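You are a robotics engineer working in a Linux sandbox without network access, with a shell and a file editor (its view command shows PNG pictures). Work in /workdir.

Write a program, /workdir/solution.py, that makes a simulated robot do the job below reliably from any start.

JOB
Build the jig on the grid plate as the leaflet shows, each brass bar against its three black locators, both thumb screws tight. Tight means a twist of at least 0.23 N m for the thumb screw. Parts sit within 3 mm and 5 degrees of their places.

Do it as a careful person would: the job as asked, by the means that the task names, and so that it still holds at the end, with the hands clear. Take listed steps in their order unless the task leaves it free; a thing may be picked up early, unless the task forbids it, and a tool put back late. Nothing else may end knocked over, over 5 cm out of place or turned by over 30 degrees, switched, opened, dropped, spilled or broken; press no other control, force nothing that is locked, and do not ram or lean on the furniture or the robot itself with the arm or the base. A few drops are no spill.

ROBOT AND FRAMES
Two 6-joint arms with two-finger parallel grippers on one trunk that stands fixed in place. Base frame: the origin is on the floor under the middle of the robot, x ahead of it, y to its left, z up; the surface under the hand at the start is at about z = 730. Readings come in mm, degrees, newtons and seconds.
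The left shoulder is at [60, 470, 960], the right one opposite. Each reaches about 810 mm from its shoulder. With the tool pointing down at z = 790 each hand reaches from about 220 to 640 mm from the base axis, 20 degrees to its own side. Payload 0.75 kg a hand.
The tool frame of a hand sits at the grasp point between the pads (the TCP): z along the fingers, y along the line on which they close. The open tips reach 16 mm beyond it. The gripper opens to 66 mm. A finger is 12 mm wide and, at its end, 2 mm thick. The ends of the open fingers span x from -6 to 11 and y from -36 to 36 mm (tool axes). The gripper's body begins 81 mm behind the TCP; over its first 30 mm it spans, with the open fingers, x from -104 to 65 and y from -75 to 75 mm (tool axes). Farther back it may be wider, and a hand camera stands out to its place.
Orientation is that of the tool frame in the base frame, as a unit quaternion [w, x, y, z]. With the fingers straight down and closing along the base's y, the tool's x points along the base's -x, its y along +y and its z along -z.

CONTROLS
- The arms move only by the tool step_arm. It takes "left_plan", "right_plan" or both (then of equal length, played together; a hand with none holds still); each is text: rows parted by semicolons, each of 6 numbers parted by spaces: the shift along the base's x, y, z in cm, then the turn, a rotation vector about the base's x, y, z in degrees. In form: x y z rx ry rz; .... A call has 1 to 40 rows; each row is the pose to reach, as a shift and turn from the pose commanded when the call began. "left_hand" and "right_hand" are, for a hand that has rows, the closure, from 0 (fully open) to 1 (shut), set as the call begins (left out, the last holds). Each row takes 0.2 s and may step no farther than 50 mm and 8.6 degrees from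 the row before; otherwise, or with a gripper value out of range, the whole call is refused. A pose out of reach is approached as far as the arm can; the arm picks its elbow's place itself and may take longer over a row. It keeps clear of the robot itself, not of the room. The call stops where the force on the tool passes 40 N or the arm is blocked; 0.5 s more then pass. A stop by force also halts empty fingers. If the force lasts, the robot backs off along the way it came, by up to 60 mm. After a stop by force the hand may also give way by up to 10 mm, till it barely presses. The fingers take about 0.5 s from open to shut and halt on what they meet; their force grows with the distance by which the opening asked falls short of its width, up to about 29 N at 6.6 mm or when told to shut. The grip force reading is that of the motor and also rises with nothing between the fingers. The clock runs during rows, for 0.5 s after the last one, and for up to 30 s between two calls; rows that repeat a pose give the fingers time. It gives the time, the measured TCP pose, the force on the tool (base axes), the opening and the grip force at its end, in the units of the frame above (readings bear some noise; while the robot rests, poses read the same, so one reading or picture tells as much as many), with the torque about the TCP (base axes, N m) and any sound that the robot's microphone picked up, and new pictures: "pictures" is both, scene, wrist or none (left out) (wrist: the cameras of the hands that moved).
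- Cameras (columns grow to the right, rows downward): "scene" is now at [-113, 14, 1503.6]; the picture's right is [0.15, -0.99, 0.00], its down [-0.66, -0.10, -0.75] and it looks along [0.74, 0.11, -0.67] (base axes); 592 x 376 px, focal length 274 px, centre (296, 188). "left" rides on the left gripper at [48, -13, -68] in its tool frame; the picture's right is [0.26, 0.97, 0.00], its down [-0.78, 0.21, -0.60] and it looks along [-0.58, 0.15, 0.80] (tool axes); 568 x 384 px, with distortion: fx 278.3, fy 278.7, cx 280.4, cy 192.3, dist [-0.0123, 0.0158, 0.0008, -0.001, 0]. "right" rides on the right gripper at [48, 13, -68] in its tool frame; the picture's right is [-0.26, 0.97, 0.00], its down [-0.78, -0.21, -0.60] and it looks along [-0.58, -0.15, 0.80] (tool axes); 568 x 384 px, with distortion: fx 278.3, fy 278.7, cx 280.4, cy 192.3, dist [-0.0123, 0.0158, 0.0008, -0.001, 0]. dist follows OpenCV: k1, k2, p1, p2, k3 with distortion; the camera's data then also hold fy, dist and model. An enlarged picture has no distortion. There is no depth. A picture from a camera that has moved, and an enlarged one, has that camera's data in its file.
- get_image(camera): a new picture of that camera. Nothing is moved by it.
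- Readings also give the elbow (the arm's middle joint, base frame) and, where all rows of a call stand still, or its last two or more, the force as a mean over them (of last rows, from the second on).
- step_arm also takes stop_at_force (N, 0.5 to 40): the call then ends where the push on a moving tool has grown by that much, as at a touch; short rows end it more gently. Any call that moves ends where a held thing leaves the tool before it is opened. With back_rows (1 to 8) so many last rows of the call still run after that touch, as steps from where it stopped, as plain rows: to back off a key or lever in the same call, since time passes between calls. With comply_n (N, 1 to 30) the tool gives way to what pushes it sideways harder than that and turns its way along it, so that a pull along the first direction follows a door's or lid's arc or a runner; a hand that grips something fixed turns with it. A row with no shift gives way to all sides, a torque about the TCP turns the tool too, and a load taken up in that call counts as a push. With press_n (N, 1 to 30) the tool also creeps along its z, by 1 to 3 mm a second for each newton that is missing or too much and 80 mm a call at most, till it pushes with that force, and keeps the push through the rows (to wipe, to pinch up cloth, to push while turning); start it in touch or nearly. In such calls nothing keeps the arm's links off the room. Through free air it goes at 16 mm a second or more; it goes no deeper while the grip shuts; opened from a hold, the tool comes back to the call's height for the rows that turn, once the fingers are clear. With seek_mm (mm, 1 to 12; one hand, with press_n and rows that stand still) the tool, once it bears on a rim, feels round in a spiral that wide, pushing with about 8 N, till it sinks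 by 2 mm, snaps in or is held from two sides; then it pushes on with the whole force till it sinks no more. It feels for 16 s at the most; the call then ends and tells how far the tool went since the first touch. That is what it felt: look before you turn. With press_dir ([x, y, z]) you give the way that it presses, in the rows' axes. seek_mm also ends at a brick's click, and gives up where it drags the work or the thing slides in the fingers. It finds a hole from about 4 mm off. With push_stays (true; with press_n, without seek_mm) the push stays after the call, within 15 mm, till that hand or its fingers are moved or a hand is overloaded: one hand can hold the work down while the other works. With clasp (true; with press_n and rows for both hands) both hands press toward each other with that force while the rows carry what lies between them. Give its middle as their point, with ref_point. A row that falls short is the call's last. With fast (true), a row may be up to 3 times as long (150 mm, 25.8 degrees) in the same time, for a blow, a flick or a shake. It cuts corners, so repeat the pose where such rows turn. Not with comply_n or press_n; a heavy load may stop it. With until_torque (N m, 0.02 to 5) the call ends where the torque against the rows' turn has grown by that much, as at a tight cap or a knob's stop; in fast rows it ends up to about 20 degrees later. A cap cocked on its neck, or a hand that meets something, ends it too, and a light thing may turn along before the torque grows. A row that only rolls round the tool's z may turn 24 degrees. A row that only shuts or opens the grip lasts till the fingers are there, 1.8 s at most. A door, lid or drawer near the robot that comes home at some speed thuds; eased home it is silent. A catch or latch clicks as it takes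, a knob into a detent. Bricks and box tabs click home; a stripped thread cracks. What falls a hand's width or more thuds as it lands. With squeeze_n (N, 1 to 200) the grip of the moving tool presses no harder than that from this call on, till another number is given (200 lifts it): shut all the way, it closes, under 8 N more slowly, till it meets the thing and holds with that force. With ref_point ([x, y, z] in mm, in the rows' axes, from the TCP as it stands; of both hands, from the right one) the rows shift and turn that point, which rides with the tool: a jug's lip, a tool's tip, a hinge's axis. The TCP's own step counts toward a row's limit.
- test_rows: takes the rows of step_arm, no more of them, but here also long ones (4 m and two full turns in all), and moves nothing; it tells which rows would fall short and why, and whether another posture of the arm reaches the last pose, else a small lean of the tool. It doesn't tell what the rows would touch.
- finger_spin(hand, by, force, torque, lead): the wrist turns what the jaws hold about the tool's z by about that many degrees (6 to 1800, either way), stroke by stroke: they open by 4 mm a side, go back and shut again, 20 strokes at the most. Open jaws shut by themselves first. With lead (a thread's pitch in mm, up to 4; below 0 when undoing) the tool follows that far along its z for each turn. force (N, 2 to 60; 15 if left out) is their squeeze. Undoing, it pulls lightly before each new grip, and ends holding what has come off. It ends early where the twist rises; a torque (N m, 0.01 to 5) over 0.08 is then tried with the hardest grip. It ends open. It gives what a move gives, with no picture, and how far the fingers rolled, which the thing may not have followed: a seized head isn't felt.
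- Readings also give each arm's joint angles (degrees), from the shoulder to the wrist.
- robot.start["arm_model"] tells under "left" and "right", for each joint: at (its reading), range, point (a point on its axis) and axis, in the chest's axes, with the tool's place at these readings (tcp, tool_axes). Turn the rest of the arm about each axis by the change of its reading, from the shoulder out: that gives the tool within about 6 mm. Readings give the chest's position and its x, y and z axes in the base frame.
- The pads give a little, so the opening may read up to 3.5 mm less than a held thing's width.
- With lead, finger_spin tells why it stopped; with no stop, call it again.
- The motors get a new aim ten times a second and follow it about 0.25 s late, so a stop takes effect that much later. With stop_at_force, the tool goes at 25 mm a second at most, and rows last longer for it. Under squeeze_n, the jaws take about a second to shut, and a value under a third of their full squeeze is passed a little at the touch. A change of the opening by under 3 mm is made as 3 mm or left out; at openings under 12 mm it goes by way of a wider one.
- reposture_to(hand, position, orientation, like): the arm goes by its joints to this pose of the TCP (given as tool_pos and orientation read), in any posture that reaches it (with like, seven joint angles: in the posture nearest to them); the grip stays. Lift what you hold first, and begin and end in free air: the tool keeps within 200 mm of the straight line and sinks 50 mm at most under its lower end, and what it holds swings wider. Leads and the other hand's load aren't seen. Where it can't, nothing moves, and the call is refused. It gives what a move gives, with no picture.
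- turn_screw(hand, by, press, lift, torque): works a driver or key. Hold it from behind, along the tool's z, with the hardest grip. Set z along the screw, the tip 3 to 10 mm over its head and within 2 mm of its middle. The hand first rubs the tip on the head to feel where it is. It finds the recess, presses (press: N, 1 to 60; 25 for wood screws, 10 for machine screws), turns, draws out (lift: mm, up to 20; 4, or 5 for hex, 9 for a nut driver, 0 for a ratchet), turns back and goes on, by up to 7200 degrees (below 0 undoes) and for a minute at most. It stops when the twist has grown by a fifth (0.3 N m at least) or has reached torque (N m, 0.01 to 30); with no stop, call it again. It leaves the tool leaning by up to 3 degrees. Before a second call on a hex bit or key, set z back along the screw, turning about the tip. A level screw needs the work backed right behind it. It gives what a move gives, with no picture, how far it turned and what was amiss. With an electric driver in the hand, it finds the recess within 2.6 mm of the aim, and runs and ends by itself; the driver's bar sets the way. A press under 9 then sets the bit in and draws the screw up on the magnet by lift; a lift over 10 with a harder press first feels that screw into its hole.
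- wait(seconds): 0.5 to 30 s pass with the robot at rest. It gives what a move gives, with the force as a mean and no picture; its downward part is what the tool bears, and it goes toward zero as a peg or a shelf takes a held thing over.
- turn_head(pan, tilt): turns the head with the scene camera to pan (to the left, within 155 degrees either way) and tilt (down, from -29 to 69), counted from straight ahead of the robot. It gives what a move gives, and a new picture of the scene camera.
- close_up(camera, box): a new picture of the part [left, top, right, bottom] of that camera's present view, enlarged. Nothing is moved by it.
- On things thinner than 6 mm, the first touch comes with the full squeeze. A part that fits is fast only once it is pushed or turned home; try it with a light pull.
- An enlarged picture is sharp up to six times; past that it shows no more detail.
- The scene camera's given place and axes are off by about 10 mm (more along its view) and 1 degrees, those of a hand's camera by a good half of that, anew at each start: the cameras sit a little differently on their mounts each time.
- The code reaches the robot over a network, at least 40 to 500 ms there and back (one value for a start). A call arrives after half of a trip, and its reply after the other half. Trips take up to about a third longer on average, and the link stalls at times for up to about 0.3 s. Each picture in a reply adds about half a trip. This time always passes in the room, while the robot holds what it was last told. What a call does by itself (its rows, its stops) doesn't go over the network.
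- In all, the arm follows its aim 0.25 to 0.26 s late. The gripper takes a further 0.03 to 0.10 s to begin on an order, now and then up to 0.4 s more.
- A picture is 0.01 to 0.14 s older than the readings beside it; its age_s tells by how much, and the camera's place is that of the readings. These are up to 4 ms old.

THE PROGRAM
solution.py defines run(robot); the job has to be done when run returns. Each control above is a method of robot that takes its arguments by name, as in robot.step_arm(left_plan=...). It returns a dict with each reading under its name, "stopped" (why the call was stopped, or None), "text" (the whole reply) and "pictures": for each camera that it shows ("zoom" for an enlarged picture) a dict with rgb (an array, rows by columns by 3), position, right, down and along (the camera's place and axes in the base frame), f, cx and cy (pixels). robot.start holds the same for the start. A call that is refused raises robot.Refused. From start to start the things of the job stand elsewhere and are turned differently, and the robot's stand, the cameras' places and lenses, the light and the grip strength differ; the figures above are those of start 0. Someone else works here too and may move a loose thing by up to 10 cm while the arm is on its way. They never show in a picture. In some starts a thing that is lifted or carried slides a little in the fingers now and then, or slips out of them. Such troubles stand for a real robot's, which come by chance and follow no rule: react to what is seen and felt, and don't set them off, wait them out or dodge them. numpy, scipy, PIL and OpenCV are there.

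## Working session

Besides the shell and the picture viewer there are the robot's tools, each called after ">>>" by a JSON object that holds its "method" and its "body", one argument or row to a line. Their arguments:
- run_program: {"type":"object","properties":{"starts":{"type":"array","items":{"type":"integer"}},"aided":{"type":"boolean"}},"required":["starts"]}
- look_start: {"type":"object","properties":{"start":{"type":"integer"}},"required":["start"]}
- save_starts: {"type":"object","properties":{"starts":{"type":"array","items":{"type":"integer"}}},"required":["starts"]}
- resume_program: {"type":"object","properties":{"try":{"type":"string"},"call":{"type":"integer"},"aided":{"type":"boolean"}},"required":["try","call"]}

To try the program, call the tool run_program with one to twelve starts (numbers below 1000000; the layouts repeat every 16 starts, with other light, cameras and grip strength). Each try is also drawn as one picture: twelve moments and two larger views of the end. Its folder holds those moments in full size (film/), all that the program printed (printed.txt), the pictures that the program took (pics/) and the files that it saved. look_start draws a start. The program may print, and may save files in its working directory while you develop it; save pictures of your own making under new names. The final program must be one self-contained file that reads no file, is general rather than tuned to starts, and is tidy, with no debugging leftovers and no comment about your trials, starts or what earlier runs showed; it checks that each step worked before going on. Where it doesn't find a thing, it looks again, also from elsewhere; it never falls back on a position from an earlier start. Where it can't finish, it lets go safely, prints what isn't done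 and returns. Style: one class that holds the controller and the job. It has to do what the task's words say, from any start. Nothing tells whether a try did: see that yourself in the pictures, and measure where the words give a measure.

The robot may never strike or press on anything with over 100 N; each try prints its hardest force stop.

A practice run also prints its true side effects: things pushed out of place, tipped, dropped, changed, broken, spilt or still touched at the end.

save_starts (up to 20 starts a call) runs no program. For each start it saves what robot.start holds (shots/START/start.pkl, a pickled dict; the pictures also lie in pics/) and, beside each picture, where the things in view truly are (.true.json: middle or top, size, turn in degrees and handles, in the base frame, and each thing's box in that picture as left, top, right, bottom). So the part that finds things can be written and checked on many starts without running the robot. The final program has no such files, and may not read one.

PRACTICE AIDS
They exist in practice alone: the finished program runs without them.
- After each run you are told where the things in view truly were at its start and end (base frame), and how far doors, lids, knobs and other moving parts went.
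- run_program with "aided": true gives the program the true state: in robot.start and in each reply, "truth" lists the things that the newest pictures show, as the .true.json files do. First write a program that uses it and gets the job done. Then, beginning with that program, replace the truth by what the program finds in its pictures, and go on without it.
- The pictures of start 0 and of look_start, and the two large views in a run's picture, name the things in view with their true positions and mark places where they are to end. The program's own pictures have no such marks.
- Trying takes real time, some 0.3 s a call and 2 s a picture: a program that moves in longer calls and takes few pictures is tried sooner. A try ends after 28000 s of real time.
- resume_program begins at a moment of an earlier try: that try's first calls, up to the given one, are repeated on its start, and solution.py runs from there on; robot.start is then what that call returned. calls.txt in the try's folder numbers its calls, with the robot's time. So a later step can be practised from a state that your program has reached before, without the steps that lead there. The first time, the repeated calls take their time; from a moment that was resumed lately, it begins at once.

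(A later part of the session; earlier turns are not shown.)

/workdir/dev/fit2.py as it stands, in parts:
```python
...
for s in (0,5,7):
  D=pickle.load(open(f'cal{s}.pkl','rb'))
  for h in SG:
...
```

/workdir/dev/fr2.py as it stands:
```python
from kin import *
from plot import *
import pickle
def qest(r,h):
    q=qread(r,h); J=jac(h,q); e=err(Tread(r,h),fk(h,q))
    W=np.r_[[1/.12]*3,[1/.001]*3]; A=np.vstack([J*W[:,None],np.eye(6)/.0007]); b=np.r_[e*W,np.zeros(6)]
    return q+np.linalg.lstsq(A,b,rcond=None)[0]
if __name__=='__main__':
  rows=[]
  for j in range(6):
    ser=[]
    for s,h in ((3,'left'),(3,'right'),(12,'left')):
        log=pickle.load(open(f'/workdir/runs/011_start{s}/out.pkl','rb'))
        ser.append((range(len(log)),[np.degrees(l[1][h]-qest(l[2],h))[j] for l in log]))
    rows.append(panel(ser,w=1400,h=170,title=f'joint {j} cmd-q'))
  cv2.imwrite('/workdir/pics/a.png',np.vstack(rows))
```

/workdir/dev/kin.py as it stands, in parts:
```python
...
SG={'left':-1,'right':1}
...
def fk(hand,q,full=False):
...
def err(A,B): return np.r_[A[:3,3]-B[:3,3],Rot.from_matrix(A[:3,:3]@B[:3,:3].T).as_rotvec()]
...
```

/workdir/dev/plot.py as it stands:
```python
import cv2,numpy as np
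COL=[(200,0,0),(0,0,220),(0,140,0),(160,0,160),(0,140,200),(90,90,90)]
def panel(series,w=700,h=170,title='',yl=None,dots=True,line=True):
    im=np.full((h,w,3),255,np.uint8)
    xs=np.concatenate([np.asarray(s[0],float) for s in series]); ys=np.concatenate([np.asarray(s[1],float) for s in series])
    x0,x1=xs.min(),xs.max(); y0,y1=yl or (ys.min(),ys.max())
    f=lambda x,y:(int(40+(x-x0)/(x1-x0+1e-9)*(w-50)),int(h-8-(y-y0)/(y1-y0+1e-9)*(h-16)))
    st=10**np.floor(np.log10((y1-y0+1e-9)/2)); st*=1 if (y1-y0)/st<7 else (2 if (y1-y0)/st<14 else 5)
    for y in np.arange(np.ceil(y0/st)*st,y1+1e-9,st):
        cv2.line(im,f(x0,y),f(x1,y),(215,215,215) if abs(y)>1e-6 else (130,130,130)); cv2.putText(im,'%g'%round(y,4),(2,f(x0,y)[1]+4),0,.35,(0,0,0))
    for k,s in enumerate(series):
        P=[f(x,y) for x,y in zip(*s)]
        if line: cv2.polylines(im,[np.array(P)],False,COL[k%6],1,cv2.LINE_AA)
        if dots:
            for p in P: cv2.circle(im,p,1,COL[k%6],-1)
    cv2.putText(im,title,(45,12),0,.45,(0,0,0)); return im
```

>>> {"method": "run_program", "body": {
  "starts": [5,0,7],
  "aided": true
}}

```text
start 5: the program ran to its end; ended at 76 s after 81 calls; force stops 0; side effects: none; picture: runs/012_start5/film.png
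truly, at the start (base frame, mm): rest pad middle [459.0, 170.0, 756.0], turned -90.0 degrees; rest pad middle [384.0, 54.0, 742.0], turned 177.0 degrees; locator middle [521.0, 170.0, 763.0], turned -90.0 degrees; locator middle [489.0, 230.0, 763.0], turned 127.0 degrees; locator middle [521.0, 290.0, 763.0], turned -90.0 degrees; heel post middle [394.0, 284.0, 750.0], turned 91.0 degrees; brass bar middle [624.0, 190.0, 750.0], turned -90.0 degrees; strap clamp middle [656.0, 299.0, 748.0], turned -108.0 degrees; rest pad middle [388.0, -373.0, 742.0], turned -60.0 degrees; rest pad middle [479.0, -428.0, 742.0], turned -86.0 degrees; locator middle [521.0, -210.0, 763.0], turned -90.0 degrees; locator middle [403.0, -249.0, 749.0], turned -106.0 degrees; locator middle [521.0, -330.0, 763.0], turned -90.0 degrees; heel post middle [375.0, -184.0, 750.0], turned 169.0 degrees; brass bar middle [624.0, -230.0, 750.0], turned -90.0 degrees; strap clamp middle [681.0, -320.0, 748.0], turned 31.0 degrees
truly, at the end (base frame, mm): rest pad middle [459.0, 170.0, 756.0], turned -90.0 degrees; rest pad middle [384.0, 54.0, 742.0], turned 177.0 degrees; locator middle [521.0, 170.0, 763.0], turned -90.0 degrees; locator middle [489.0, 230.0, 763.0], turned 127.0 degrees; locator middle [521.0, 290.0, 763.0], turned -90.0 degrees; heel post middle [394.0, 284.0, 750.0], turned 91.0 degrees; brass bar middle [624.0, 190.0, 750.0], turned -90.0 degrees; strap clamp middle [656.0, 299.0, 748.0], turned -108.0 degrees; rest pad middle [388.0, -373.0, 742.0], turned -60.0 degrees; rest pad middle [479.0, -428.0, 742.0], turned -86.0 degrees; locator middle [521.0, -210.0, 763.0], turned -90.0 degrees; locator middle [403.0, -249.0, 749.0], turned -106.0 degrees; locator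 middle [521.0, -330.0, 763.0], turned -90.0 degrees; heel post middle [375.0, -184.0, 750.0], turned 169.0 degrees; brass bar middle [624.0, -230.0, 750.0], turned -90.0 degrees; strap clamp middle [681.0, -320.0, 748.0], turned 31.0 degrees

start 0: the program ran to its end; ended at 13 s after 17 calls; force stops 0; side effects: none; picture: runs/012_start0/film.png
truly, at the start (base frame, mm): rest pad middle [455.0, -23.0, 742.0], turned -11.0 degrees; rest pad middle [454.0, 86.0, 742.0], turned -10.0 degrees; locator middle [571.0, 170.0, 763.0], turned -90.0 degrees; locator middle [571.0, 230.0, 763.0], turned -90.0 degrees; locator middle [571.0, 290.0, 763.0], turned -90.0 degrees; heel post middle [464.0, 392.0, 750.0], turned -38.0 degrees; brass bar middle [674.0, 190.0, 750.0], turned -90.0 degrees; strap clamp middle [689.0, 250.0, 748.0], turned 22.0 degrees; rest pad middle [503.0, -426.0, 742.0], turned -165.0 degrees; rest pad middle [471.0, -193.0, 754.0], turned -78.0 degrees; locator middle [571.0, -210.0, 763.0], turned -90.0 degrees; locator middle [571.0, -270.0, 763.0], turned -90.0 degrees; locator middle [462.0, -346.0, 749.0], turned -46.0 degrees; heel post middle [440.0, -413.0, 750.0], turned -176.0 degrees; brass bar middle [674.0, -230.0, 750.0], turned -90.0 degrees; strap clamp middle [651.0, -354.0, 748.0], turned 140.0 degrees
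truly, at the end (base frame, mm): rest pad middle [455.0, -23.0, 742.0], turned -11.0 degrees; rest pad middle [454.0, 86.0, 742.0], turned -10.0 degrees; locator middle [571.0, 170.0, 763.0], turned -90.0 degrees; locator middle [571.0, 230.0, 763.0], turned -90.0 degrees; locator middle [571.0, 290.0, 763.0], turned -90.0 degrees; heel post middle [464.0, 392.0, 750.0], turned -38.0 degrees; brass bar middle [674.0, 190.0, 750.0], turned -90.0 degrees; strap clamp middle [689.0, 250.0, 748.0], turned 22.0 degrees; rest pad middle [503.0, -426.0, 742.0], turned -165.0 degrees; rest pad middle [471.0, -193.0, 754.0], turned -78.0 degrees; locator middle [571.0, -210.0, 763.0], turned -90.0 degrees; locator middle [571.0, -270.0, 763.0], turned -90.0 degrees; locator middle [462.0, -346.0, 749.0], turned -46.0 degrees; heel post middle [440.0, -413.0, 750.0], turned -176.0 degrees; brass bar middle [674.0, -230.0, 750.0], turned -90.0 degrees; strap clamp middle [651.0, -354.0, 748.0], turned 140.0 degrees

start 7: the program ran to its end; ended at 19 s after 17 calls; force stops 0; side effects: none; picture: runs/012_start7/film.png
truly, at the start (base frame, mm): rest pad middle [452.0, 344.0, 742.0], turned 66.0 degrees; rest pad middle [474.0, 441.0, 742.0], turned 144.0 degrees; locator middle [571.0, 220.0, 763.0], turned -90.0 degrees; locator middle [453.0, 274.0, 749.0], turned 32.0 degrees; locator middle [571.0, 340.0, 763.0], turned -90.0 degrees; heel post middle [418.0, 42.0, 750.0], turned -48.0 degrees; brass bar middle [674.0, 240.0, 750.0], turned -90.0 degrees; strap clamp middle [763.0, 309.0, 748.0], turned -17.0 degrees; rest pad middle [418.0, -359.0, 742.0], turned 21.0 degrees; rest pad middle [449.0, -16.0, 742.0], turned 91.0 degrees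; locator middle [461.0, -179.0, 749.0], turned 120.0 degrees; locator middle [571.0, -220.0, 763.0], turned -90.0 degrees; locator middle [460.0, -338.0, 746.0], turned -91.0 degrees; heel post middle [530.0, -380.0, 750.0], turned 103.0 degrees; brass bar middle [674.0, -180.0, 750.0], turned -90.0 degrees; strap clamp middle [735.0, -275.0, 748.0], turned 114.0 degrees
truly, at the end (base frame, mm): rest pad middle [452.0, 344.0, 742.0], turned 66.0 degrees; rest pad middle [474.0, 441.0, 742.0], turned 144.0 degrees; locator middle [571.0, 220.0, 763.0], turned -90.0 degrees; locator middle [453.0, 274.0, 749.0], turned 32.0 degrees; locator middle [571.0, 340.0, 763.0], turned -90.0 degrees; heel post middle [418.0, 42.0, 750.0], turned -48.0 degrees; brass bar middle [674.0, 240.0, 750.0], turned -90.0 degrees; strap clamp middle [763.0, 309.0, 748.0], turned -17.0 degrees; rest pad middle [418.0, -359.0, 742.0], turned 21.0 degrees; rest pad middle [449.0, -16.0, 742.0], turned 91.0 degrees; locator middle [461.0, -179.0, 749.0], turned 120.0 degrees; locator middle [571.0, -220.0, 763.0], turned -90.0 degrees; locator middle [460.0, -338.0, 746.0], turned -91.0 degrees; heel post middle [530.0, -380.0, 750.0], turned 103.0 degrees; brass bar middle [674.0, -180.0, 750.0], turned -90.0 degrees; strap clamp middle [735.0, -275.0, 748.0], turned 114.0 degrees
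```

```bash
cd /workdir; python3 - <<'EOF'
import pickle,cv2,numpy as np
log=pickle.load(open('runs/012_start5/out.pkl','rb'))
Z=[l for l in log if l[0].endswith('_z')]
ims=[]
for l in Z:
    im=l[3]['rgb'][::-1,::-1,::-1].copy(); cv2.putText(im,l[0],(5,20),0,.7,(0,255,255),2); ims.append(im)
ims=ims[:4]+ims[5:]
cv2.imwrite('pics/a.png',np.vstack([np.hstack(ims[3*i:3*i+3]) for i in range(4)]))
seen={}
for l in log:
    for t in l[4] or []:
        if t['name'] not in ('rest pad','locator','heel post','brass bar','strap clamp'): seen[(t['name'],tuple(t['centre']))]=t
for t in seen.values(): print(t)
print([(l[0],l[2]['left_gripper_width']) for l in log[:10:2]])
EOF
```

```text
[('finger0.00', 66.0), ('finger0.30', 45.9), ('finger0.60', 26.1), ('finger0.85', 9.9), ('finger1.00', 0.0)]
```

View /workdir/pics/a.png

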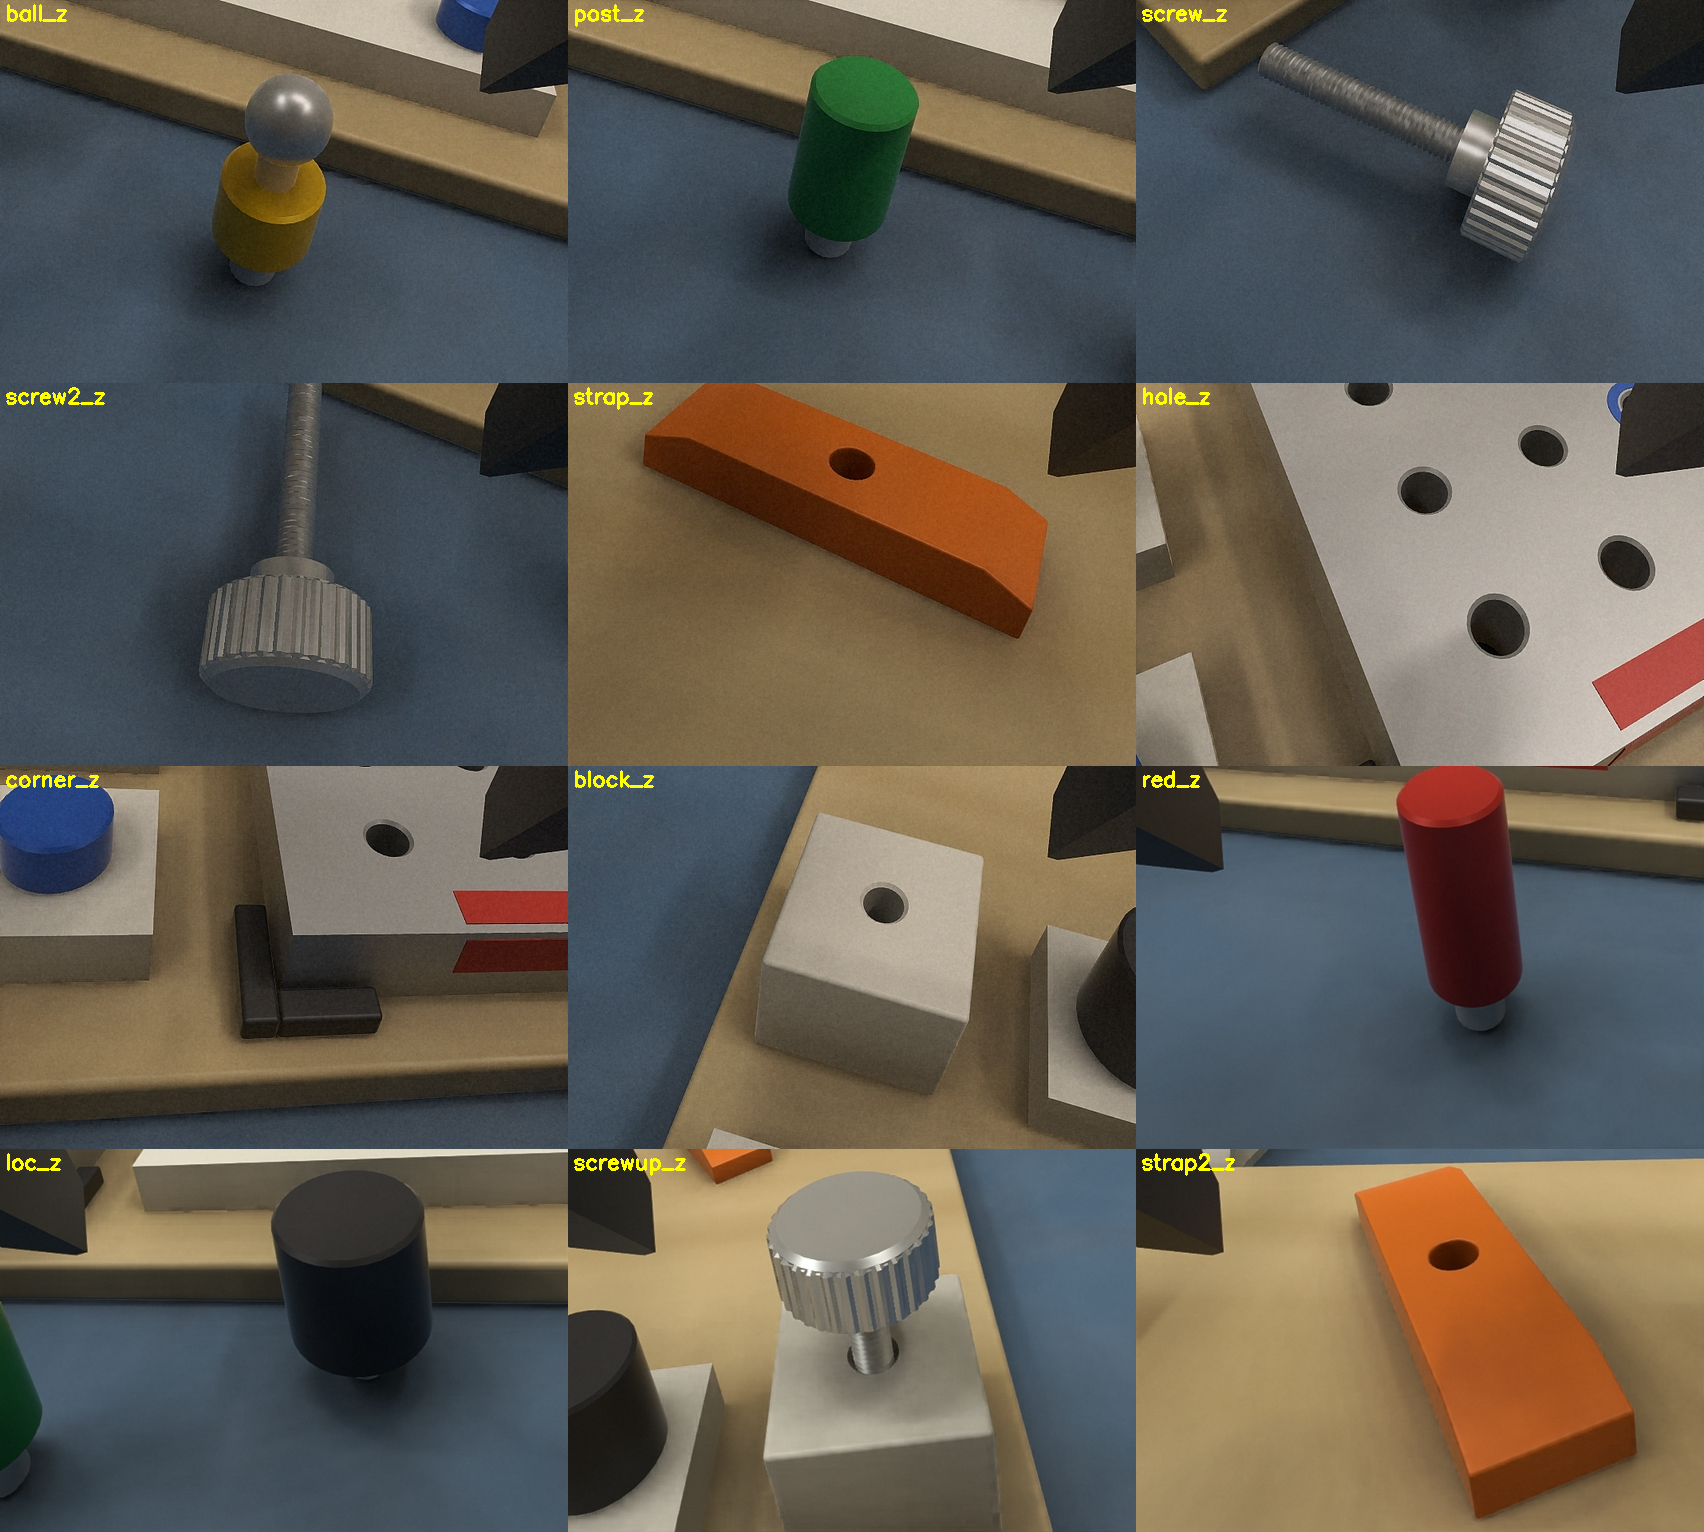

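```bash
cd /workdir/dev; cat > meas.py <<'EOF'
from vis0 import *
from fr2 import qest
import pickle
np.set_printoptions(precision=1,suppress=True,linewidth=200)
def X(x):
    U=np.eye(4);U[:3,:3]=Rot.from_rotvec(np.radians(x[3:])).as_matrix();U[:3,3]=x[:3];return U
def calib(s,h):
    D=pickle.load(open(f'cal{s}.pkl','rb')); d=[x for x in D if x['h']==h and len(x['H'])>14]
    E=np.linalg.inv(fk(h,d[0]['q']))@d[0]['cam']; c=np.array([60,-470*SG[h],960])
    def cam(v,q):
        T=fk(h,q+np.radians(v[:6]))@X(v[6:12])@E; T[:3,3]-=c; T=X(v[12:18])@T; T[:3,3]+=c; return T
    v=least_squares(lambda v:np.r_[np.concatenate([err(x['T'],cam(v,x['q']))*[1,1,1,170,170,170] for x in d]),v*.05],np.zeros(18),loss='soft_l1').x
    return lambda q:cam(v,q)
if __name__=='__main__':
    C={h:calib(5,h) for h in SG}
    log=pickle.load(open('/workdir/runs/012_start5/out.pkl','rb'))
    V={l[0]:(C[l[1]](qest(l[2],l[1])),l[3]) for l in log if l[0].endswith('_z')}
    pickle.dump(V,open('V5.pkl','wb'))
    order=['ball','post','screw','screw2','strap','hole','corner','block','red','loc','screwup','strap2']
    def ray(n,u,v):
        T,p=V[n+'_z']; k=order.index(n); u=567-(u-568*(k%3)); v=382-(v-383*(k//3))
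        return T[:3,3],T[:3,:3]@[(u-p['cx'])/p['f'],(v-p['cy'])/p['f'],1]
    def at(n,u,v,z): o,d=ray(n,u,v); return o+d*(z-o[2])/d[2]-[520,-20,762]
    def hgt(n,u,v,xy):
        o,d=ray(n,u,v); t=(np.array(xy)+[520,-20]-o[:2])@d[:2]/(d[:2]@d[:2]); return o[2]+t*d[2]-762
    print(V['ball_z'][1]['rgb'].shape)
    print('plate corner',at('corner',292,935,762),'stripe',at('corner',453,891,762),at('corner',466,923,762),'hole',at('corner',389,838,762))
    print('rack corner top',at('corner',155,934,756),at('corner',159,790,756),'bottom',at('corner',149,980,742))
    print('stop',[at('corner',*p,742) for p in [(242,1038),(380,1033)]],[at('corner',*p,750) for p in [(240,1022),(378,1015),(236,905),(265,905),(378,988)]])
    print('board front',at('corner',0,1092,742),at('corner',560,1058,742),at('corner',0,1124,730),at('corner',560,1090,730))
    print('hole',[at('hole',*p,762) for p in [(1467,626),(1530,626),(1472,626),(1526,626)]])
    b=at('block',933,1094,742); print('block bottom',b,at('block',755,1043,742),'h',hgt('block',968,1021,b[:2]))
    z=762+hgt('block',968,1021,b[:2]); print('block top',[at('block',*p,z) for p in [(968,1021),(763,961),(819,814),(983,857),(885,903),(863,903),(908,903)]])
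    print('loc rack',at('block',1048,927,756),at('block',1048,1098,756),at('block',1029,1124,742),'board edge',at('block',816,768,742),at('block',665,1147,742))
    print('board corner',at('screw',1203,88,730))
    print('strap',[at('strap',*p,742) for p in [(644,464),(1019,638)]],[at('strap',*p,754) for p in [(691,438),(985,567),(1007,489),(852,464),(829,464),(875,464)]],hgt('strap',1032,611,at('strap',1019,638,742)[:2]))
    # revolved parts: fit by silhouette points
    def rev(n,pts,c0):
        pass
    for n,foot,top,w in [('post',(827,246),(865,89),((810,92),(918,102))),('red',(1480,1014),(1450,793),((1397,800),(1504,790))),('ball',(251,273),(289,119),((245,119),(333,119)))]:
        f=at(n,*foot,730); h=hgt(n,*top,f[:2]); a,b=[at(n,*p,762+h) for p in w]
        print(n,f,'height',h+32,'width',np.linalg.norm(a-b))
        if n=='ball': print(' base top',hgt(n,272,180,f[:2])+32,np.linalg.norm(at(n,219,178,762+hgt(n,272,180,f[:2]))-at(n,326,190,762+hgt(n,272,180,f[:2]))),'neck',np.linalg.norm(at(n,257,172,762)-at(n,297,180,762)))
    print('pin',np.linalg.norm(at('post',804,238,734)-at('post',851,243,734)),np.linalg.norm(at('red',1456,1010,733)-at('red',1505,1008,733)))
    a=[at('screw',1266,60,734),at('screw',1463,146,741.5),at('screw',1490,158,743),at('screw',1550,187,746)]
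    print('screw',a,[np.linalg.norm(x-a[0]) for x in a],'head',np.linalg.norm(at('screw',1517,90,745)-at('screw',1462,233,745)),'collar',np.linalg.norm(at('screw',1474,111,742)-at('screw',1446,180,742)),'shank',np.linalg.norm(at('screw',1372,88,738)-at('screw',1358,122,738)))
EOF
python3 meas.py
```

```text
(383, 568, 3)
plate corner [-84.3 145.    0. ] stripe [-74.  109.3   0. ] [-81.9 109.4   0. ] hole [-59.2 119.4   0. ]
rack corner top [-79.2 169.6  -6. ] [-39.  170.1  -6. ] bottom [-79.3 170.  -20. ]
stop [array([-91.8, 152.3, -20. ]), array([-91.9, 125. , -20. ])] [array([-93.4, 153.8, -12. ]), array([-93.1, 127.6, -12. ]), array([-67.6, 152.8, -12. ]), array([-67.6, 146.6, -12. ]), array([-87.5, 126.3, -12. ])]
board front [-99.3 193.5 -20. ] [-98.5  89.1 -20. ] [-98.6 194.3 -32. ] [-98.7  84.3 -32. ]
hole [array([-57.8, 125.3,   0. ]), array([-62.5, 114.6,   0. ]), array([-58.2, 124.4,   0. ]), array([-62.2, 115.3,   0. ])]
block bottom [-17.2 351.  -20. ] [-17.8 390.4 -20. ] h 11.118673252395638
block top [array([-17.2, 350.9,  11.1]), array([-17.2, 390.7,  11.1]), array([ 22. , 390.4,  11.1]), array([ 22.3, 350.9,  11.1]), array([  2.9, 370.6,  11.1]), array([  1.4, 375.1,  11.1]), array([  4.4, 365.9,  11.1])]
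loc rack [ 21.5 330.4  -6. ] [-18.  330.7  -6. ] [-17.3 330.4 -20. ] board edge [ 68.2 400.7 -20. ] [-40.8 400.2 -20. ]
board corner [-98.1 399.1 -32. ]
strap [array([140. , 361.7, -20. ]), array([115.3, 284.7, -20. ])] [array([136.8, 352. ,  -8. ]), array([118.7, 294.2,  -8. ]), array([140.5, 287.1,  -8. ]), array([138.6, 319.7,  -8. ]), array([137.3, 324.3,  -8. ]), array([140., 315.,  -8.])] -12.623783675042205
post [-125.8  303.7  -32. ] height 40.97898553721302 width 19.670873252299028
red [-144.8  -90.3  -32. ] height 51.79838031164002 width 17.97099428294375
ball [-132.8  230.8  -32. ] height 41.19800565757396 width 16.37374025725051
 base top 26.02584899846147 20.317025717637733 neck 7.279859021660704
pin 9.535578292098519 9.528820285438204
screw [array([-103.6,  385.3,  -28. ]), array([-152.9,  371.6,  -20.5]), array([-159. ,  370.4,  -19. ]), array([-171.8,  368.2,  -16. ])] [np.float64(0.0), np.float64(51.66663510432778), np.float64(57.993340653784735), np.float64(71.35158276026527)] head 35.585626059827845 collar 17.89254886070603 shank 9.412043555731664
```

```bash
cd /workdir; ls; ls dev pics runs; cat dev/kin.py
```

```text
dev
pics
runs
shots
solution.py
start0
dev:
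V5.pkl
__pycache__
cal0.pkl
cal5.pkl
cal7.pkl
fit1.py
fit2.py
fr.py
fr2.py
fr3.py
geo.py
kin.py
meas.py
plot.py
vis0.py

pics:
a.png
b.png
g2.png
g3.png
leaf.png
leafs.png
m0.png
m1.png
m2.png
m3.png

runs:
002_start1
003_start0
004_start0
005_start0
006_start0
007_start0
007_start1
007_start2
007_start3
007_start4
007_start5
007_start6
007_start7
008_start10
008_start11
008_start12
008_start13
008_start14
008_start15
008_start8
008_start9
009_start3
010_start0
010_start5
010_start7
011_start12
011_start3
012_start0
012_start5
012_start7
import numpy as np
from scipy.spatial.transform import Rotation as Rot
def Rx(a): c,s=np.cos(a),np.sin(a); return np.array([[1,0,0],[0,c,-s],[0,s,c]])
def Ry(a): c,s=np.cos(a),np.sin(a); return np.array([[c,0,s],[0,1,0],[-s,0,c]])
def Rz(a): c,s=np.cos(a),np.sin(a); return np.array([[c,-s,0],[s,c,0],[0,0,1]])
SG={'left':-1,'right':1}
TOOL=np.array([[0,0,1.],[0,1,0],[-1,0,0]])
def fk(hand,q,full=False):
    s=SG[hand]; p=np.array([60,-470*s,960.])
    P=[];A=[]
    R=Rz(s*q[0]); P.append(p);A.append(np.array([0,0,s*1.]))
    P.append(p);A.append(R[:,1]); R=R@Ry(q[1]); p=p+R@[59.55,0,300]
    P.append(p);A.append(R[:,1]); R=R@Ry(q[2]-np.pi/2); p=p+R@[300,0,0]
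    P.append(p);A.append(s*R[:,0]); R=R@Rx(s*q[3])
    P.append(p);A.append(R[:,1]); R=R@Ry(q[4])
    P.append(p);A.append(s*R[:,0]); R=R@Rx(s*q[5]); p=p+R@[199.7,0,0]
    T=np.eye(4);T[:3,:3]=R@TOOL;T[:3,3]=p
    return (T,np.array(P),np.array(A)) if full else T
def jac(hand,q):
    T,P,A=fk(hand,q,True)
    return np.vstack([np.cross(A,T[:3,3]-P).T,A.T])
def qread(r,hand): return np.radians(np.array(r[hand+'_joint angles'])[[0,1,3,4,5,6]])
def Tread(r,hand):
    q=r[hand+'_orientation'];T=np.eye(4);T[:3,:3]=Rot.from_quat([q[1],q[2],q[3],q[0]]).as_matrix();T[:3,3]=r[hand+'_tool_pos'];return T
def err(A,B): return np.r_[A[:3,3]-B[:3,3],Rot.from_matrix(A[:3,:3]@B[:3,:3].T).as_rotvec()]
def ik(hand,T,q):
    for _ in range(30):
        e=err(T,fk(hand,q)); 
        if np.abs(e).max()<1e-6: break
        d=np.linalg.solve(jac(hand,q),e); q=q+d*min(1,0.3/np.abs(d).max())
    return q
def pose(p,az,tilt,roll=0):
    T=np.eye(4);T[:3,:3]=Rz(np.radians(az))@Ry(-np.radians(tilt))@np.diag([-1,1,-1.])@Rz(np.radians(roll));T[:3,3]=p;return T
```

```bash
cd /workdir; cat dev/vis0.py; cat dev/meas.py; cat dev/fit2.py; cat solution.py
```

```text
from kin import *
import cv2
from scipy.optimize import least_squares
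from scipy.spatial import cKDTree
def camT(p):
    T=np.eye(4); R=np.array([p['right'],p['down'],p['along']]).T; u,_,v=np.linalg.svd(R); T[:3,:3]=u@v; T[:3,3]=p['position']; return T
def Kd(p): return np.array([[p['f'],0,p['cx']],[0,p.get('fy',p['f']),p['cy']],[0,0,1]]),np.array(p.get('dist',np.zeros(5)),float)
def undist(p):
    K,d=Kd(p); K2=K.copy(); K2[1,1]=K[0,0]
    return cv2.undistort(p['rgb'],K,d,None,K2),K2
def proj(K,T,X):
    c=(X-T[:3,3])@T[:3,:3]; return c[...,:2]/c[...,2:]*K[0,0]+K[:2,2]
def blobs(img):
    g=cv2.GaussianBlur(img.astype(np.float32).mean(2),(0,0),0.6)
    bg=cv2.morphologyEx(g,cv2.MORPH_CLOSE,cv2.getStructuringElement(cv2.MORPH_ELLIPSE,(41,41)))
    r=g/(bg+1)
    n,lab,st,ce=cv2.connectedComponentsWithStats((r<0.58).astype(np.uint8))
    out=[]
    for i in range(1,n):
        x,y,w,h,a=st[i]
        if a<6 or a>1100 or x<2 or y<2 or x+w>img.shape[1]-2 or y+h>img.shape[0]-2: continue
        m=(lab[y-2:y+h+2,x-2:x+w+2]==i)
        if bg[y:y+h,x:x+w].mean()<60: continue
        md=cv2.dilate(m.astype(np.uint8),np.ones((3,3)))>0
        wgt=np.clip((0.8-r[y-2:y+h+2,x-2:x+w+2])/0.4,0,1)*md
        M=cv2.moments(wgt.astype(np.float32)); 
        det=(M['mu20']*M['mu02']-M['mu11']**2)/M['m00']**2
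        if det<=0 or M['m00']/(4*np.pi*np.sqrt(det))<0.7: continue
        out.append([x-2+M['m10']/M['m00'],y-2+M['m01']/M['m00'],M['m00']])
    return np.array(out)
def pert(T,x):
    U=T.copy(); U[:3,:3]=T[:3,:3]@Rot.from_rotvec(x[3:]).as_matrix(); U[:3,3]+=x[:3]; return U
def fitplate(p,H):
    img,K=undist(p); B=blobs(img); T0=camT(p)
    tree=cKDTree(B[:,:2]); hy=[]
    c=(H-T0[:3,3])@T0[:3,:3]; c/=np.linalg.norm(c,axis=1)[:,None]
    b=np.c_[(B[:,:2]-K[:2,2])/K[0,0],np.ones(len(B))]; b/=np.linalg.norm(b,axis=1)[:,None]
    for i in range(len(b)):
        for j in np.where(c@b[i]>np.cos(0.16))[0]:
            R=Rot.from_rotvec(np.cross(b[i],c[j]))
            for roll in (-.06,0,.06):
                T=T0.copy(); T[:3,:3]=T0[:3,:3]@(R*Rot.from_rotvec(b[i]*roll)).as_matrix()
                d,k=tree.query(proj(K,T,H)); hy.append((np.exp(-d**2/20).sum(),T))
    hy.sort(key=lambda t:-t[0]); best=None
    for sc,T in hy[:60]:
        for th in (6,5,4,3,2,1.5):
            d,k=tree.query(proj(K,T,H)); ok=d<th
            if ok.sum()<6: break
            Ti=np.linalg.inv(T); rv=cv2.Rodrigues(Ti[:3,:3])[0]; tv=Ti[:3,3:].copy()
            rv,tv=cv2.solvePnPRefineLM(H[ok],B[k[ok],:2].copy(),K,None,rv,tv)
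            Ti[:3,:3]=cv2.Rodrigues(rv)[0]; Ti[:3,3]=tv.ravel(); T=np.linalg.inv(Ti)
        d,k=tree.query(proj(K,T,H)); ok=d<1.2
        s=ok.sum()-np.linalg.norm(T[:3,3]-T0[:3,3])/15
        if best is None or s>best[0]: best=(s,T,H[ok],B[k[ok]],np.sqrt((d[ok]**2).mean()))
    return best[1:]+(K,)
from vis0 import *
from fr2 import qest
import pickle
np.set_printoptions(precision=1,suppress=True,linewidth=200)
def X(x):
    U=np.eye(4);U[:3,:3]=Rot.from_rotvec(np.radians(x[3:])).as_matrix();U[:3,3]=x[:3];return U
def calib(s,h):
    D=pickle.load(open(f'cal{s}.pkl','rb')); d=[x for x in D if x['h']==h and len(x['H'])>14]
    E=np.linalg.inv(fk(h,d[0]['q']))@d[0]['cam']; c=np.array([60,-470*SG[h],960])
    def cam(v,q):
        T=fk(h,q+np.radians(v[:6]))@X(v[6:12])@E; T[:3,3]-=c; T=X(v[12:18])@T; T[:3,3]+=c; return T
    v=least_squares(lambda v:np.r_[np.concatenate([err(x['T'],cam(v,x['q']))*[1,1,1,170,170,170] for x in d]),v*.05],np.zeros(18),loss='soft_l1').x
    return lambda q:cam(v,q)
if __name__=='__main__':
    C={h:calib(5,h) for h in SG}
    log=pickle.load(open('/workdir/runs/012_start5/out.pkl','rb'))
    V={l[0]:(C[l[1]](qest(l[2],l[1])),l[3]) for l in log if l[0].endswith('_z')}
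    pickle.dump(V,open('V5.pkl','wb'))
    order=['ball','post','screw','screw2','strap','hole','corner','block','red','loc','screwup','strap2']
    def ray(n,u,v):
        T,p=V[n+'_z']; k=order.index(n); u=567-(u-568*(k%3)); v=382-(v-383*(k//3))
        return T[:3,3],T[:3,:3]@[(u-p['cx'])/p['f'],(v-p['cy'])/p['f'],1]
    def at(n,u,v,z): o,d=ray(n,u,v); return o+d*(z-o[2])/d[2]-[520,-20,762]
    def hgt(n,u,v,xy):
        o,d=ray(n,u,v); t=(np.array(xy)+[520,-20]-o[:2])@d[:2]/(d[:2]@d[:2]); return o[2]+t*d[2]-762
    print(V['ball_z'][1]['rgb'].shape)
    print('plate corner',at('corner',292,935,762),'stripe',at('corner',453,891,762),at('corner',466,923,762),'hole',at('corner',389,838,762))
    print('rack corner top',at('corner',155,934,756),at('corner',159,790,756),'bottom',at('corner',149,980,742))
    print('stop',[at('corner',*p,742) for p in [(242,1038),(380,1033)]],[at('corner',*p,750) for p in [(240,1022),(378,1015),(236,905),(265,905),(378,988)]])
    print('board front',at('corner',0,1092,742),at('corner',560,1058,742),at('corner',0,1124,730),at('corner',560,1090,730))
    print('hole',[at('hole',*p,762) for p in [(1467,626),(1530,626),(1472,626),(1526,626)]])
    b=at('block',933,1094,742); print('block bottom',b,at('block',755,1043,742),'h',hgt('block',968,1021,b[:2]))
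    z=762+hgt('block',968,1021,b[:2]); print('block top',[at('block',*p,z) for p in [(968,1021),(763,961),(819,814),(983,857),(885,903),(863,903),(908,903)]])
    print('loc rack',at('block',1048,927,756),at('block',1048,1098,756),at('block',1029,1124,742),'board edge',at('block',816,768,742),at('block',665,1147,742))
    print('board corner',at('screw',1203,88,730))
    print('strap',[at('strap',*p,742) for p in [(644,464),(1019,638)]],[at('strap',*p,754) for p in [(691,438),(985,567),(1007,489),(852,464),(829,464),(875,464)]],hgt('strap',1032,611,at('strap',1019,638,742)[:2]))
    # revolved parts: fit by silhouette points
    def rev(n,pts,c0):
        pass
    for n,foot,top,w in [('post',(827,246),(865,89),((810,92),(918,102))),('red',(1480,1014),(1450,793),((1397,800),(1504,790))),('ball',(251,273),(289,119),((245,119),(333,119)))]:
        f=at(n,*foot,730); h=hgt(n,*top,f[:2]); a,b=[at(n,*p,762+h) for p in w]
        print(n,f,'height',h+32,'width',np.linalg.norm(a-b))
        if n=='ball': print(' base top',hgt(n,272,180,f[:2])+32,np.linalg.norm(at(n,219,178,762+hgt(n,272,180,f[:2]))-at(n,326,190,762+hgt(n,272,180,f[:2]))),'neck',np.linalg.norm(at(n,257,172,762)-at(n,297,180,762)))
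    print('pin',np.linalg.norm(at('post',804,238,734)-at('post',851,243,734)),np.linalg.norm(at('red',1456,1010,733)-at('red',1505,1008,733)))
    a=[at('screw',1266,60,734),at('screw',1463,146,741.5),at('screw',1490,158,743),at('screw',1550,187,746)]
    print('screw',a,[np.linalg.norm(x-a[0]) for x in a],'head',np.linalg.norm(at('screw',1517,90,745)-at('screw',1462,233,745)),'collar',np.linalg.norm(at('screw',1474,111,742)-at('screw',1446,180,742)),'shank',np.linalg.norm(at('screw',1372,88,738)-at('screw',1358,122,738)))
from vis0 import *
import pickle
np.set_printoptions(precision=2,suppress=True,linewidth=200)
def grav(h,q):
    T,P,A=fk(h,q,True)
    # rough masses: upper arm, forearm, hand
    pts=[(0.8,(P[1]+P[2])/2,2),(0.9,P[2]+0.45*(P[3]-P[2]),3),(0.8,P[3]+100*T[:3,2]-8*T[:3,0],6)]
    tau=np.zeros(6)
    for m,c,n in pts:
        for j in range(n): tau[j]+=A[j]@np.cross((c-P[j])/1000,[0,0,-9.81*m])
    return tau
def X(x):
    U=np.eye(4);U[:3,:3]=Rot.from_rotvec(np.radians(x[3:])).as_matrix();U[:3,3]=x[:3];return U
for s in (0,5,7):
  D=pickle.load(open(f'cal{s}.pkl','rb'))
  for h in SG:
    d=[x for x in D if x['h']==h and len(x['H'])>14]
    E=np.linalg.inv(fk(h,d[0]['q']))@d[0]['cam']
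    G=[grav(h,x['q']) for x in d]
    print('START',s,h,len(d))
    for name in ('off+he','+sag','+base','+sign','+sin'):
        lvl=('off+he','+sag','+base','+sign','+sin').index(name)
        def res(v,show=False):
            R=[]
            for x,g in zip(d,G):
                dq=v[:6].copy()
                if lvl>=1: dq+=v[12:18]*g
                if lvl==3: dq+=v[24:30]*np.tanh(g/0.1)
                if lvl==4: dq+=v[24:30]*np.sin(x['q'])+v[30:36]*np.cos(x['q'])
                T=fk(h,x['q']+np.radians(dq))@X(v[6:12])@E
                if lvl>=2:
                    B=X(v[18:24]); c=np.array([60,-470*SG[h],960]); T=T.copy(); T[:3,3]-=c; T=B@T; T[:3,3]+=c
                e=err(x['T'],T); e[3:]*=57.3; R.append(e)
            R=np.array(R)
            if show: return R
            return np.r_[(R*[1,1,1,3,3,3]).ravel(),v*0.05]
        v=least_squares(res,np.zeros(36),loss='soft_l1').x
        R=res(v,True)
        print('  ',name,'rms',np.sqrt((R**2).mean(0)),'off',v[:6],'he',v[6:12],*([v[12:18]] if lvl>=1 else []),*([v[18:24]] if lvl==2 else []),*([v[24:30]] if lvl>=3 else []))
import sys; sys.path.insert(0,'/workdir/dev')
from kin import *
import pickle, time
def run(robot):
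    s=robot.start
    cmd={h:Tread(s,h) for h in SG}
    log=[]; last={}
    def go(T,**kw):
        n=1;d={}
        for h in T:
            d[h]=err(T[h],cmd[h]); n=max(n,int(max(np.linalg.norm(d[h][:3])/40,np.degrees(np.linalg.norm(d[h][3:]))/7.5))+1)
        n=max(n,4)
        for h in T:
            kw[h+'_plan']=';'.join('%.4f %.4f %.4f %.4f %.4f %.4f'%(tuple(d[h][:3]*(i+1)/n/10)+tuple(np.degrees(d[h][3:])*(i+1)/n)) for i in range(n))
            cmd[h]=T[h]
        r=robot.step_arm(**kw); last['r']=r
        if r['stopped'] or 'reach' in r['text']: print(r['stopped'],'reach')
        return r
    def pic(h,name,box=None):
        r=robot.close_up(camera=h,box=box) if box else robot.get_image(camera=h)
        log.append((name,h,last['r'],list(r['pictures'].values())[0],r.get('truth')))
    go({h:pose([330,-SG[h]*400,850],0,-25) for h in SG})
    for c in (0,.3,.6,.85,1):
        go({h:cmd[h] for h in SG},left_hand=c,right_hand=c)
        for h in SG: pic(h,'finger%.2f'%c)
    go({h:pose([330,-SG[h]*400,900],0,0) for h in SG},left_hand=0,right_hand=0)
    if abs(s['truth'][0]['centre'][0]-459)<1 or True and any(t['centre']==[459,170,756] for t in s['truth']):
      for h,name,p,az,tilt in [('left','ball',[389,208,765],-10,30),('left','post',[394,284,760],-10,30),('left','screw',[380,362,755],-70,15),('left','screw2',[380,362,755],0,10),('left','pad',[384,54,755],-40,30),
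                ('left','strap',[656,299,760],-18,30),('left','hole',[490,100,775],-50,15),('left','corner',[445,120,770],-30,25),('left','block',[521,360,790],-10,20),
                ('right','red',[378,-110,765],30,30),('right','loc',[403,-249,762],20,30),('right','screwup',[521,-400,800],10,30),('right','strap2',[681,-320,760],25,35)]:
        T=pose(p,az,tilt); T[:3,3]-=T[:3,2]*45
        U=T.copy(); U[2,3]+=70
        if cmd[h][2,3]<850: V=cmd[h].copy(); V[2,3]+=70; go({h:V})
        if h=='right' and name=='red': go({'left':pose([330,400,900],0,0)})
        go({h:U}); go({h:T}); pic(h,name); pic(h,name+'_z',[170,0,400,156])
    pickle.dump(log,open('out.pkl','wb'))
```

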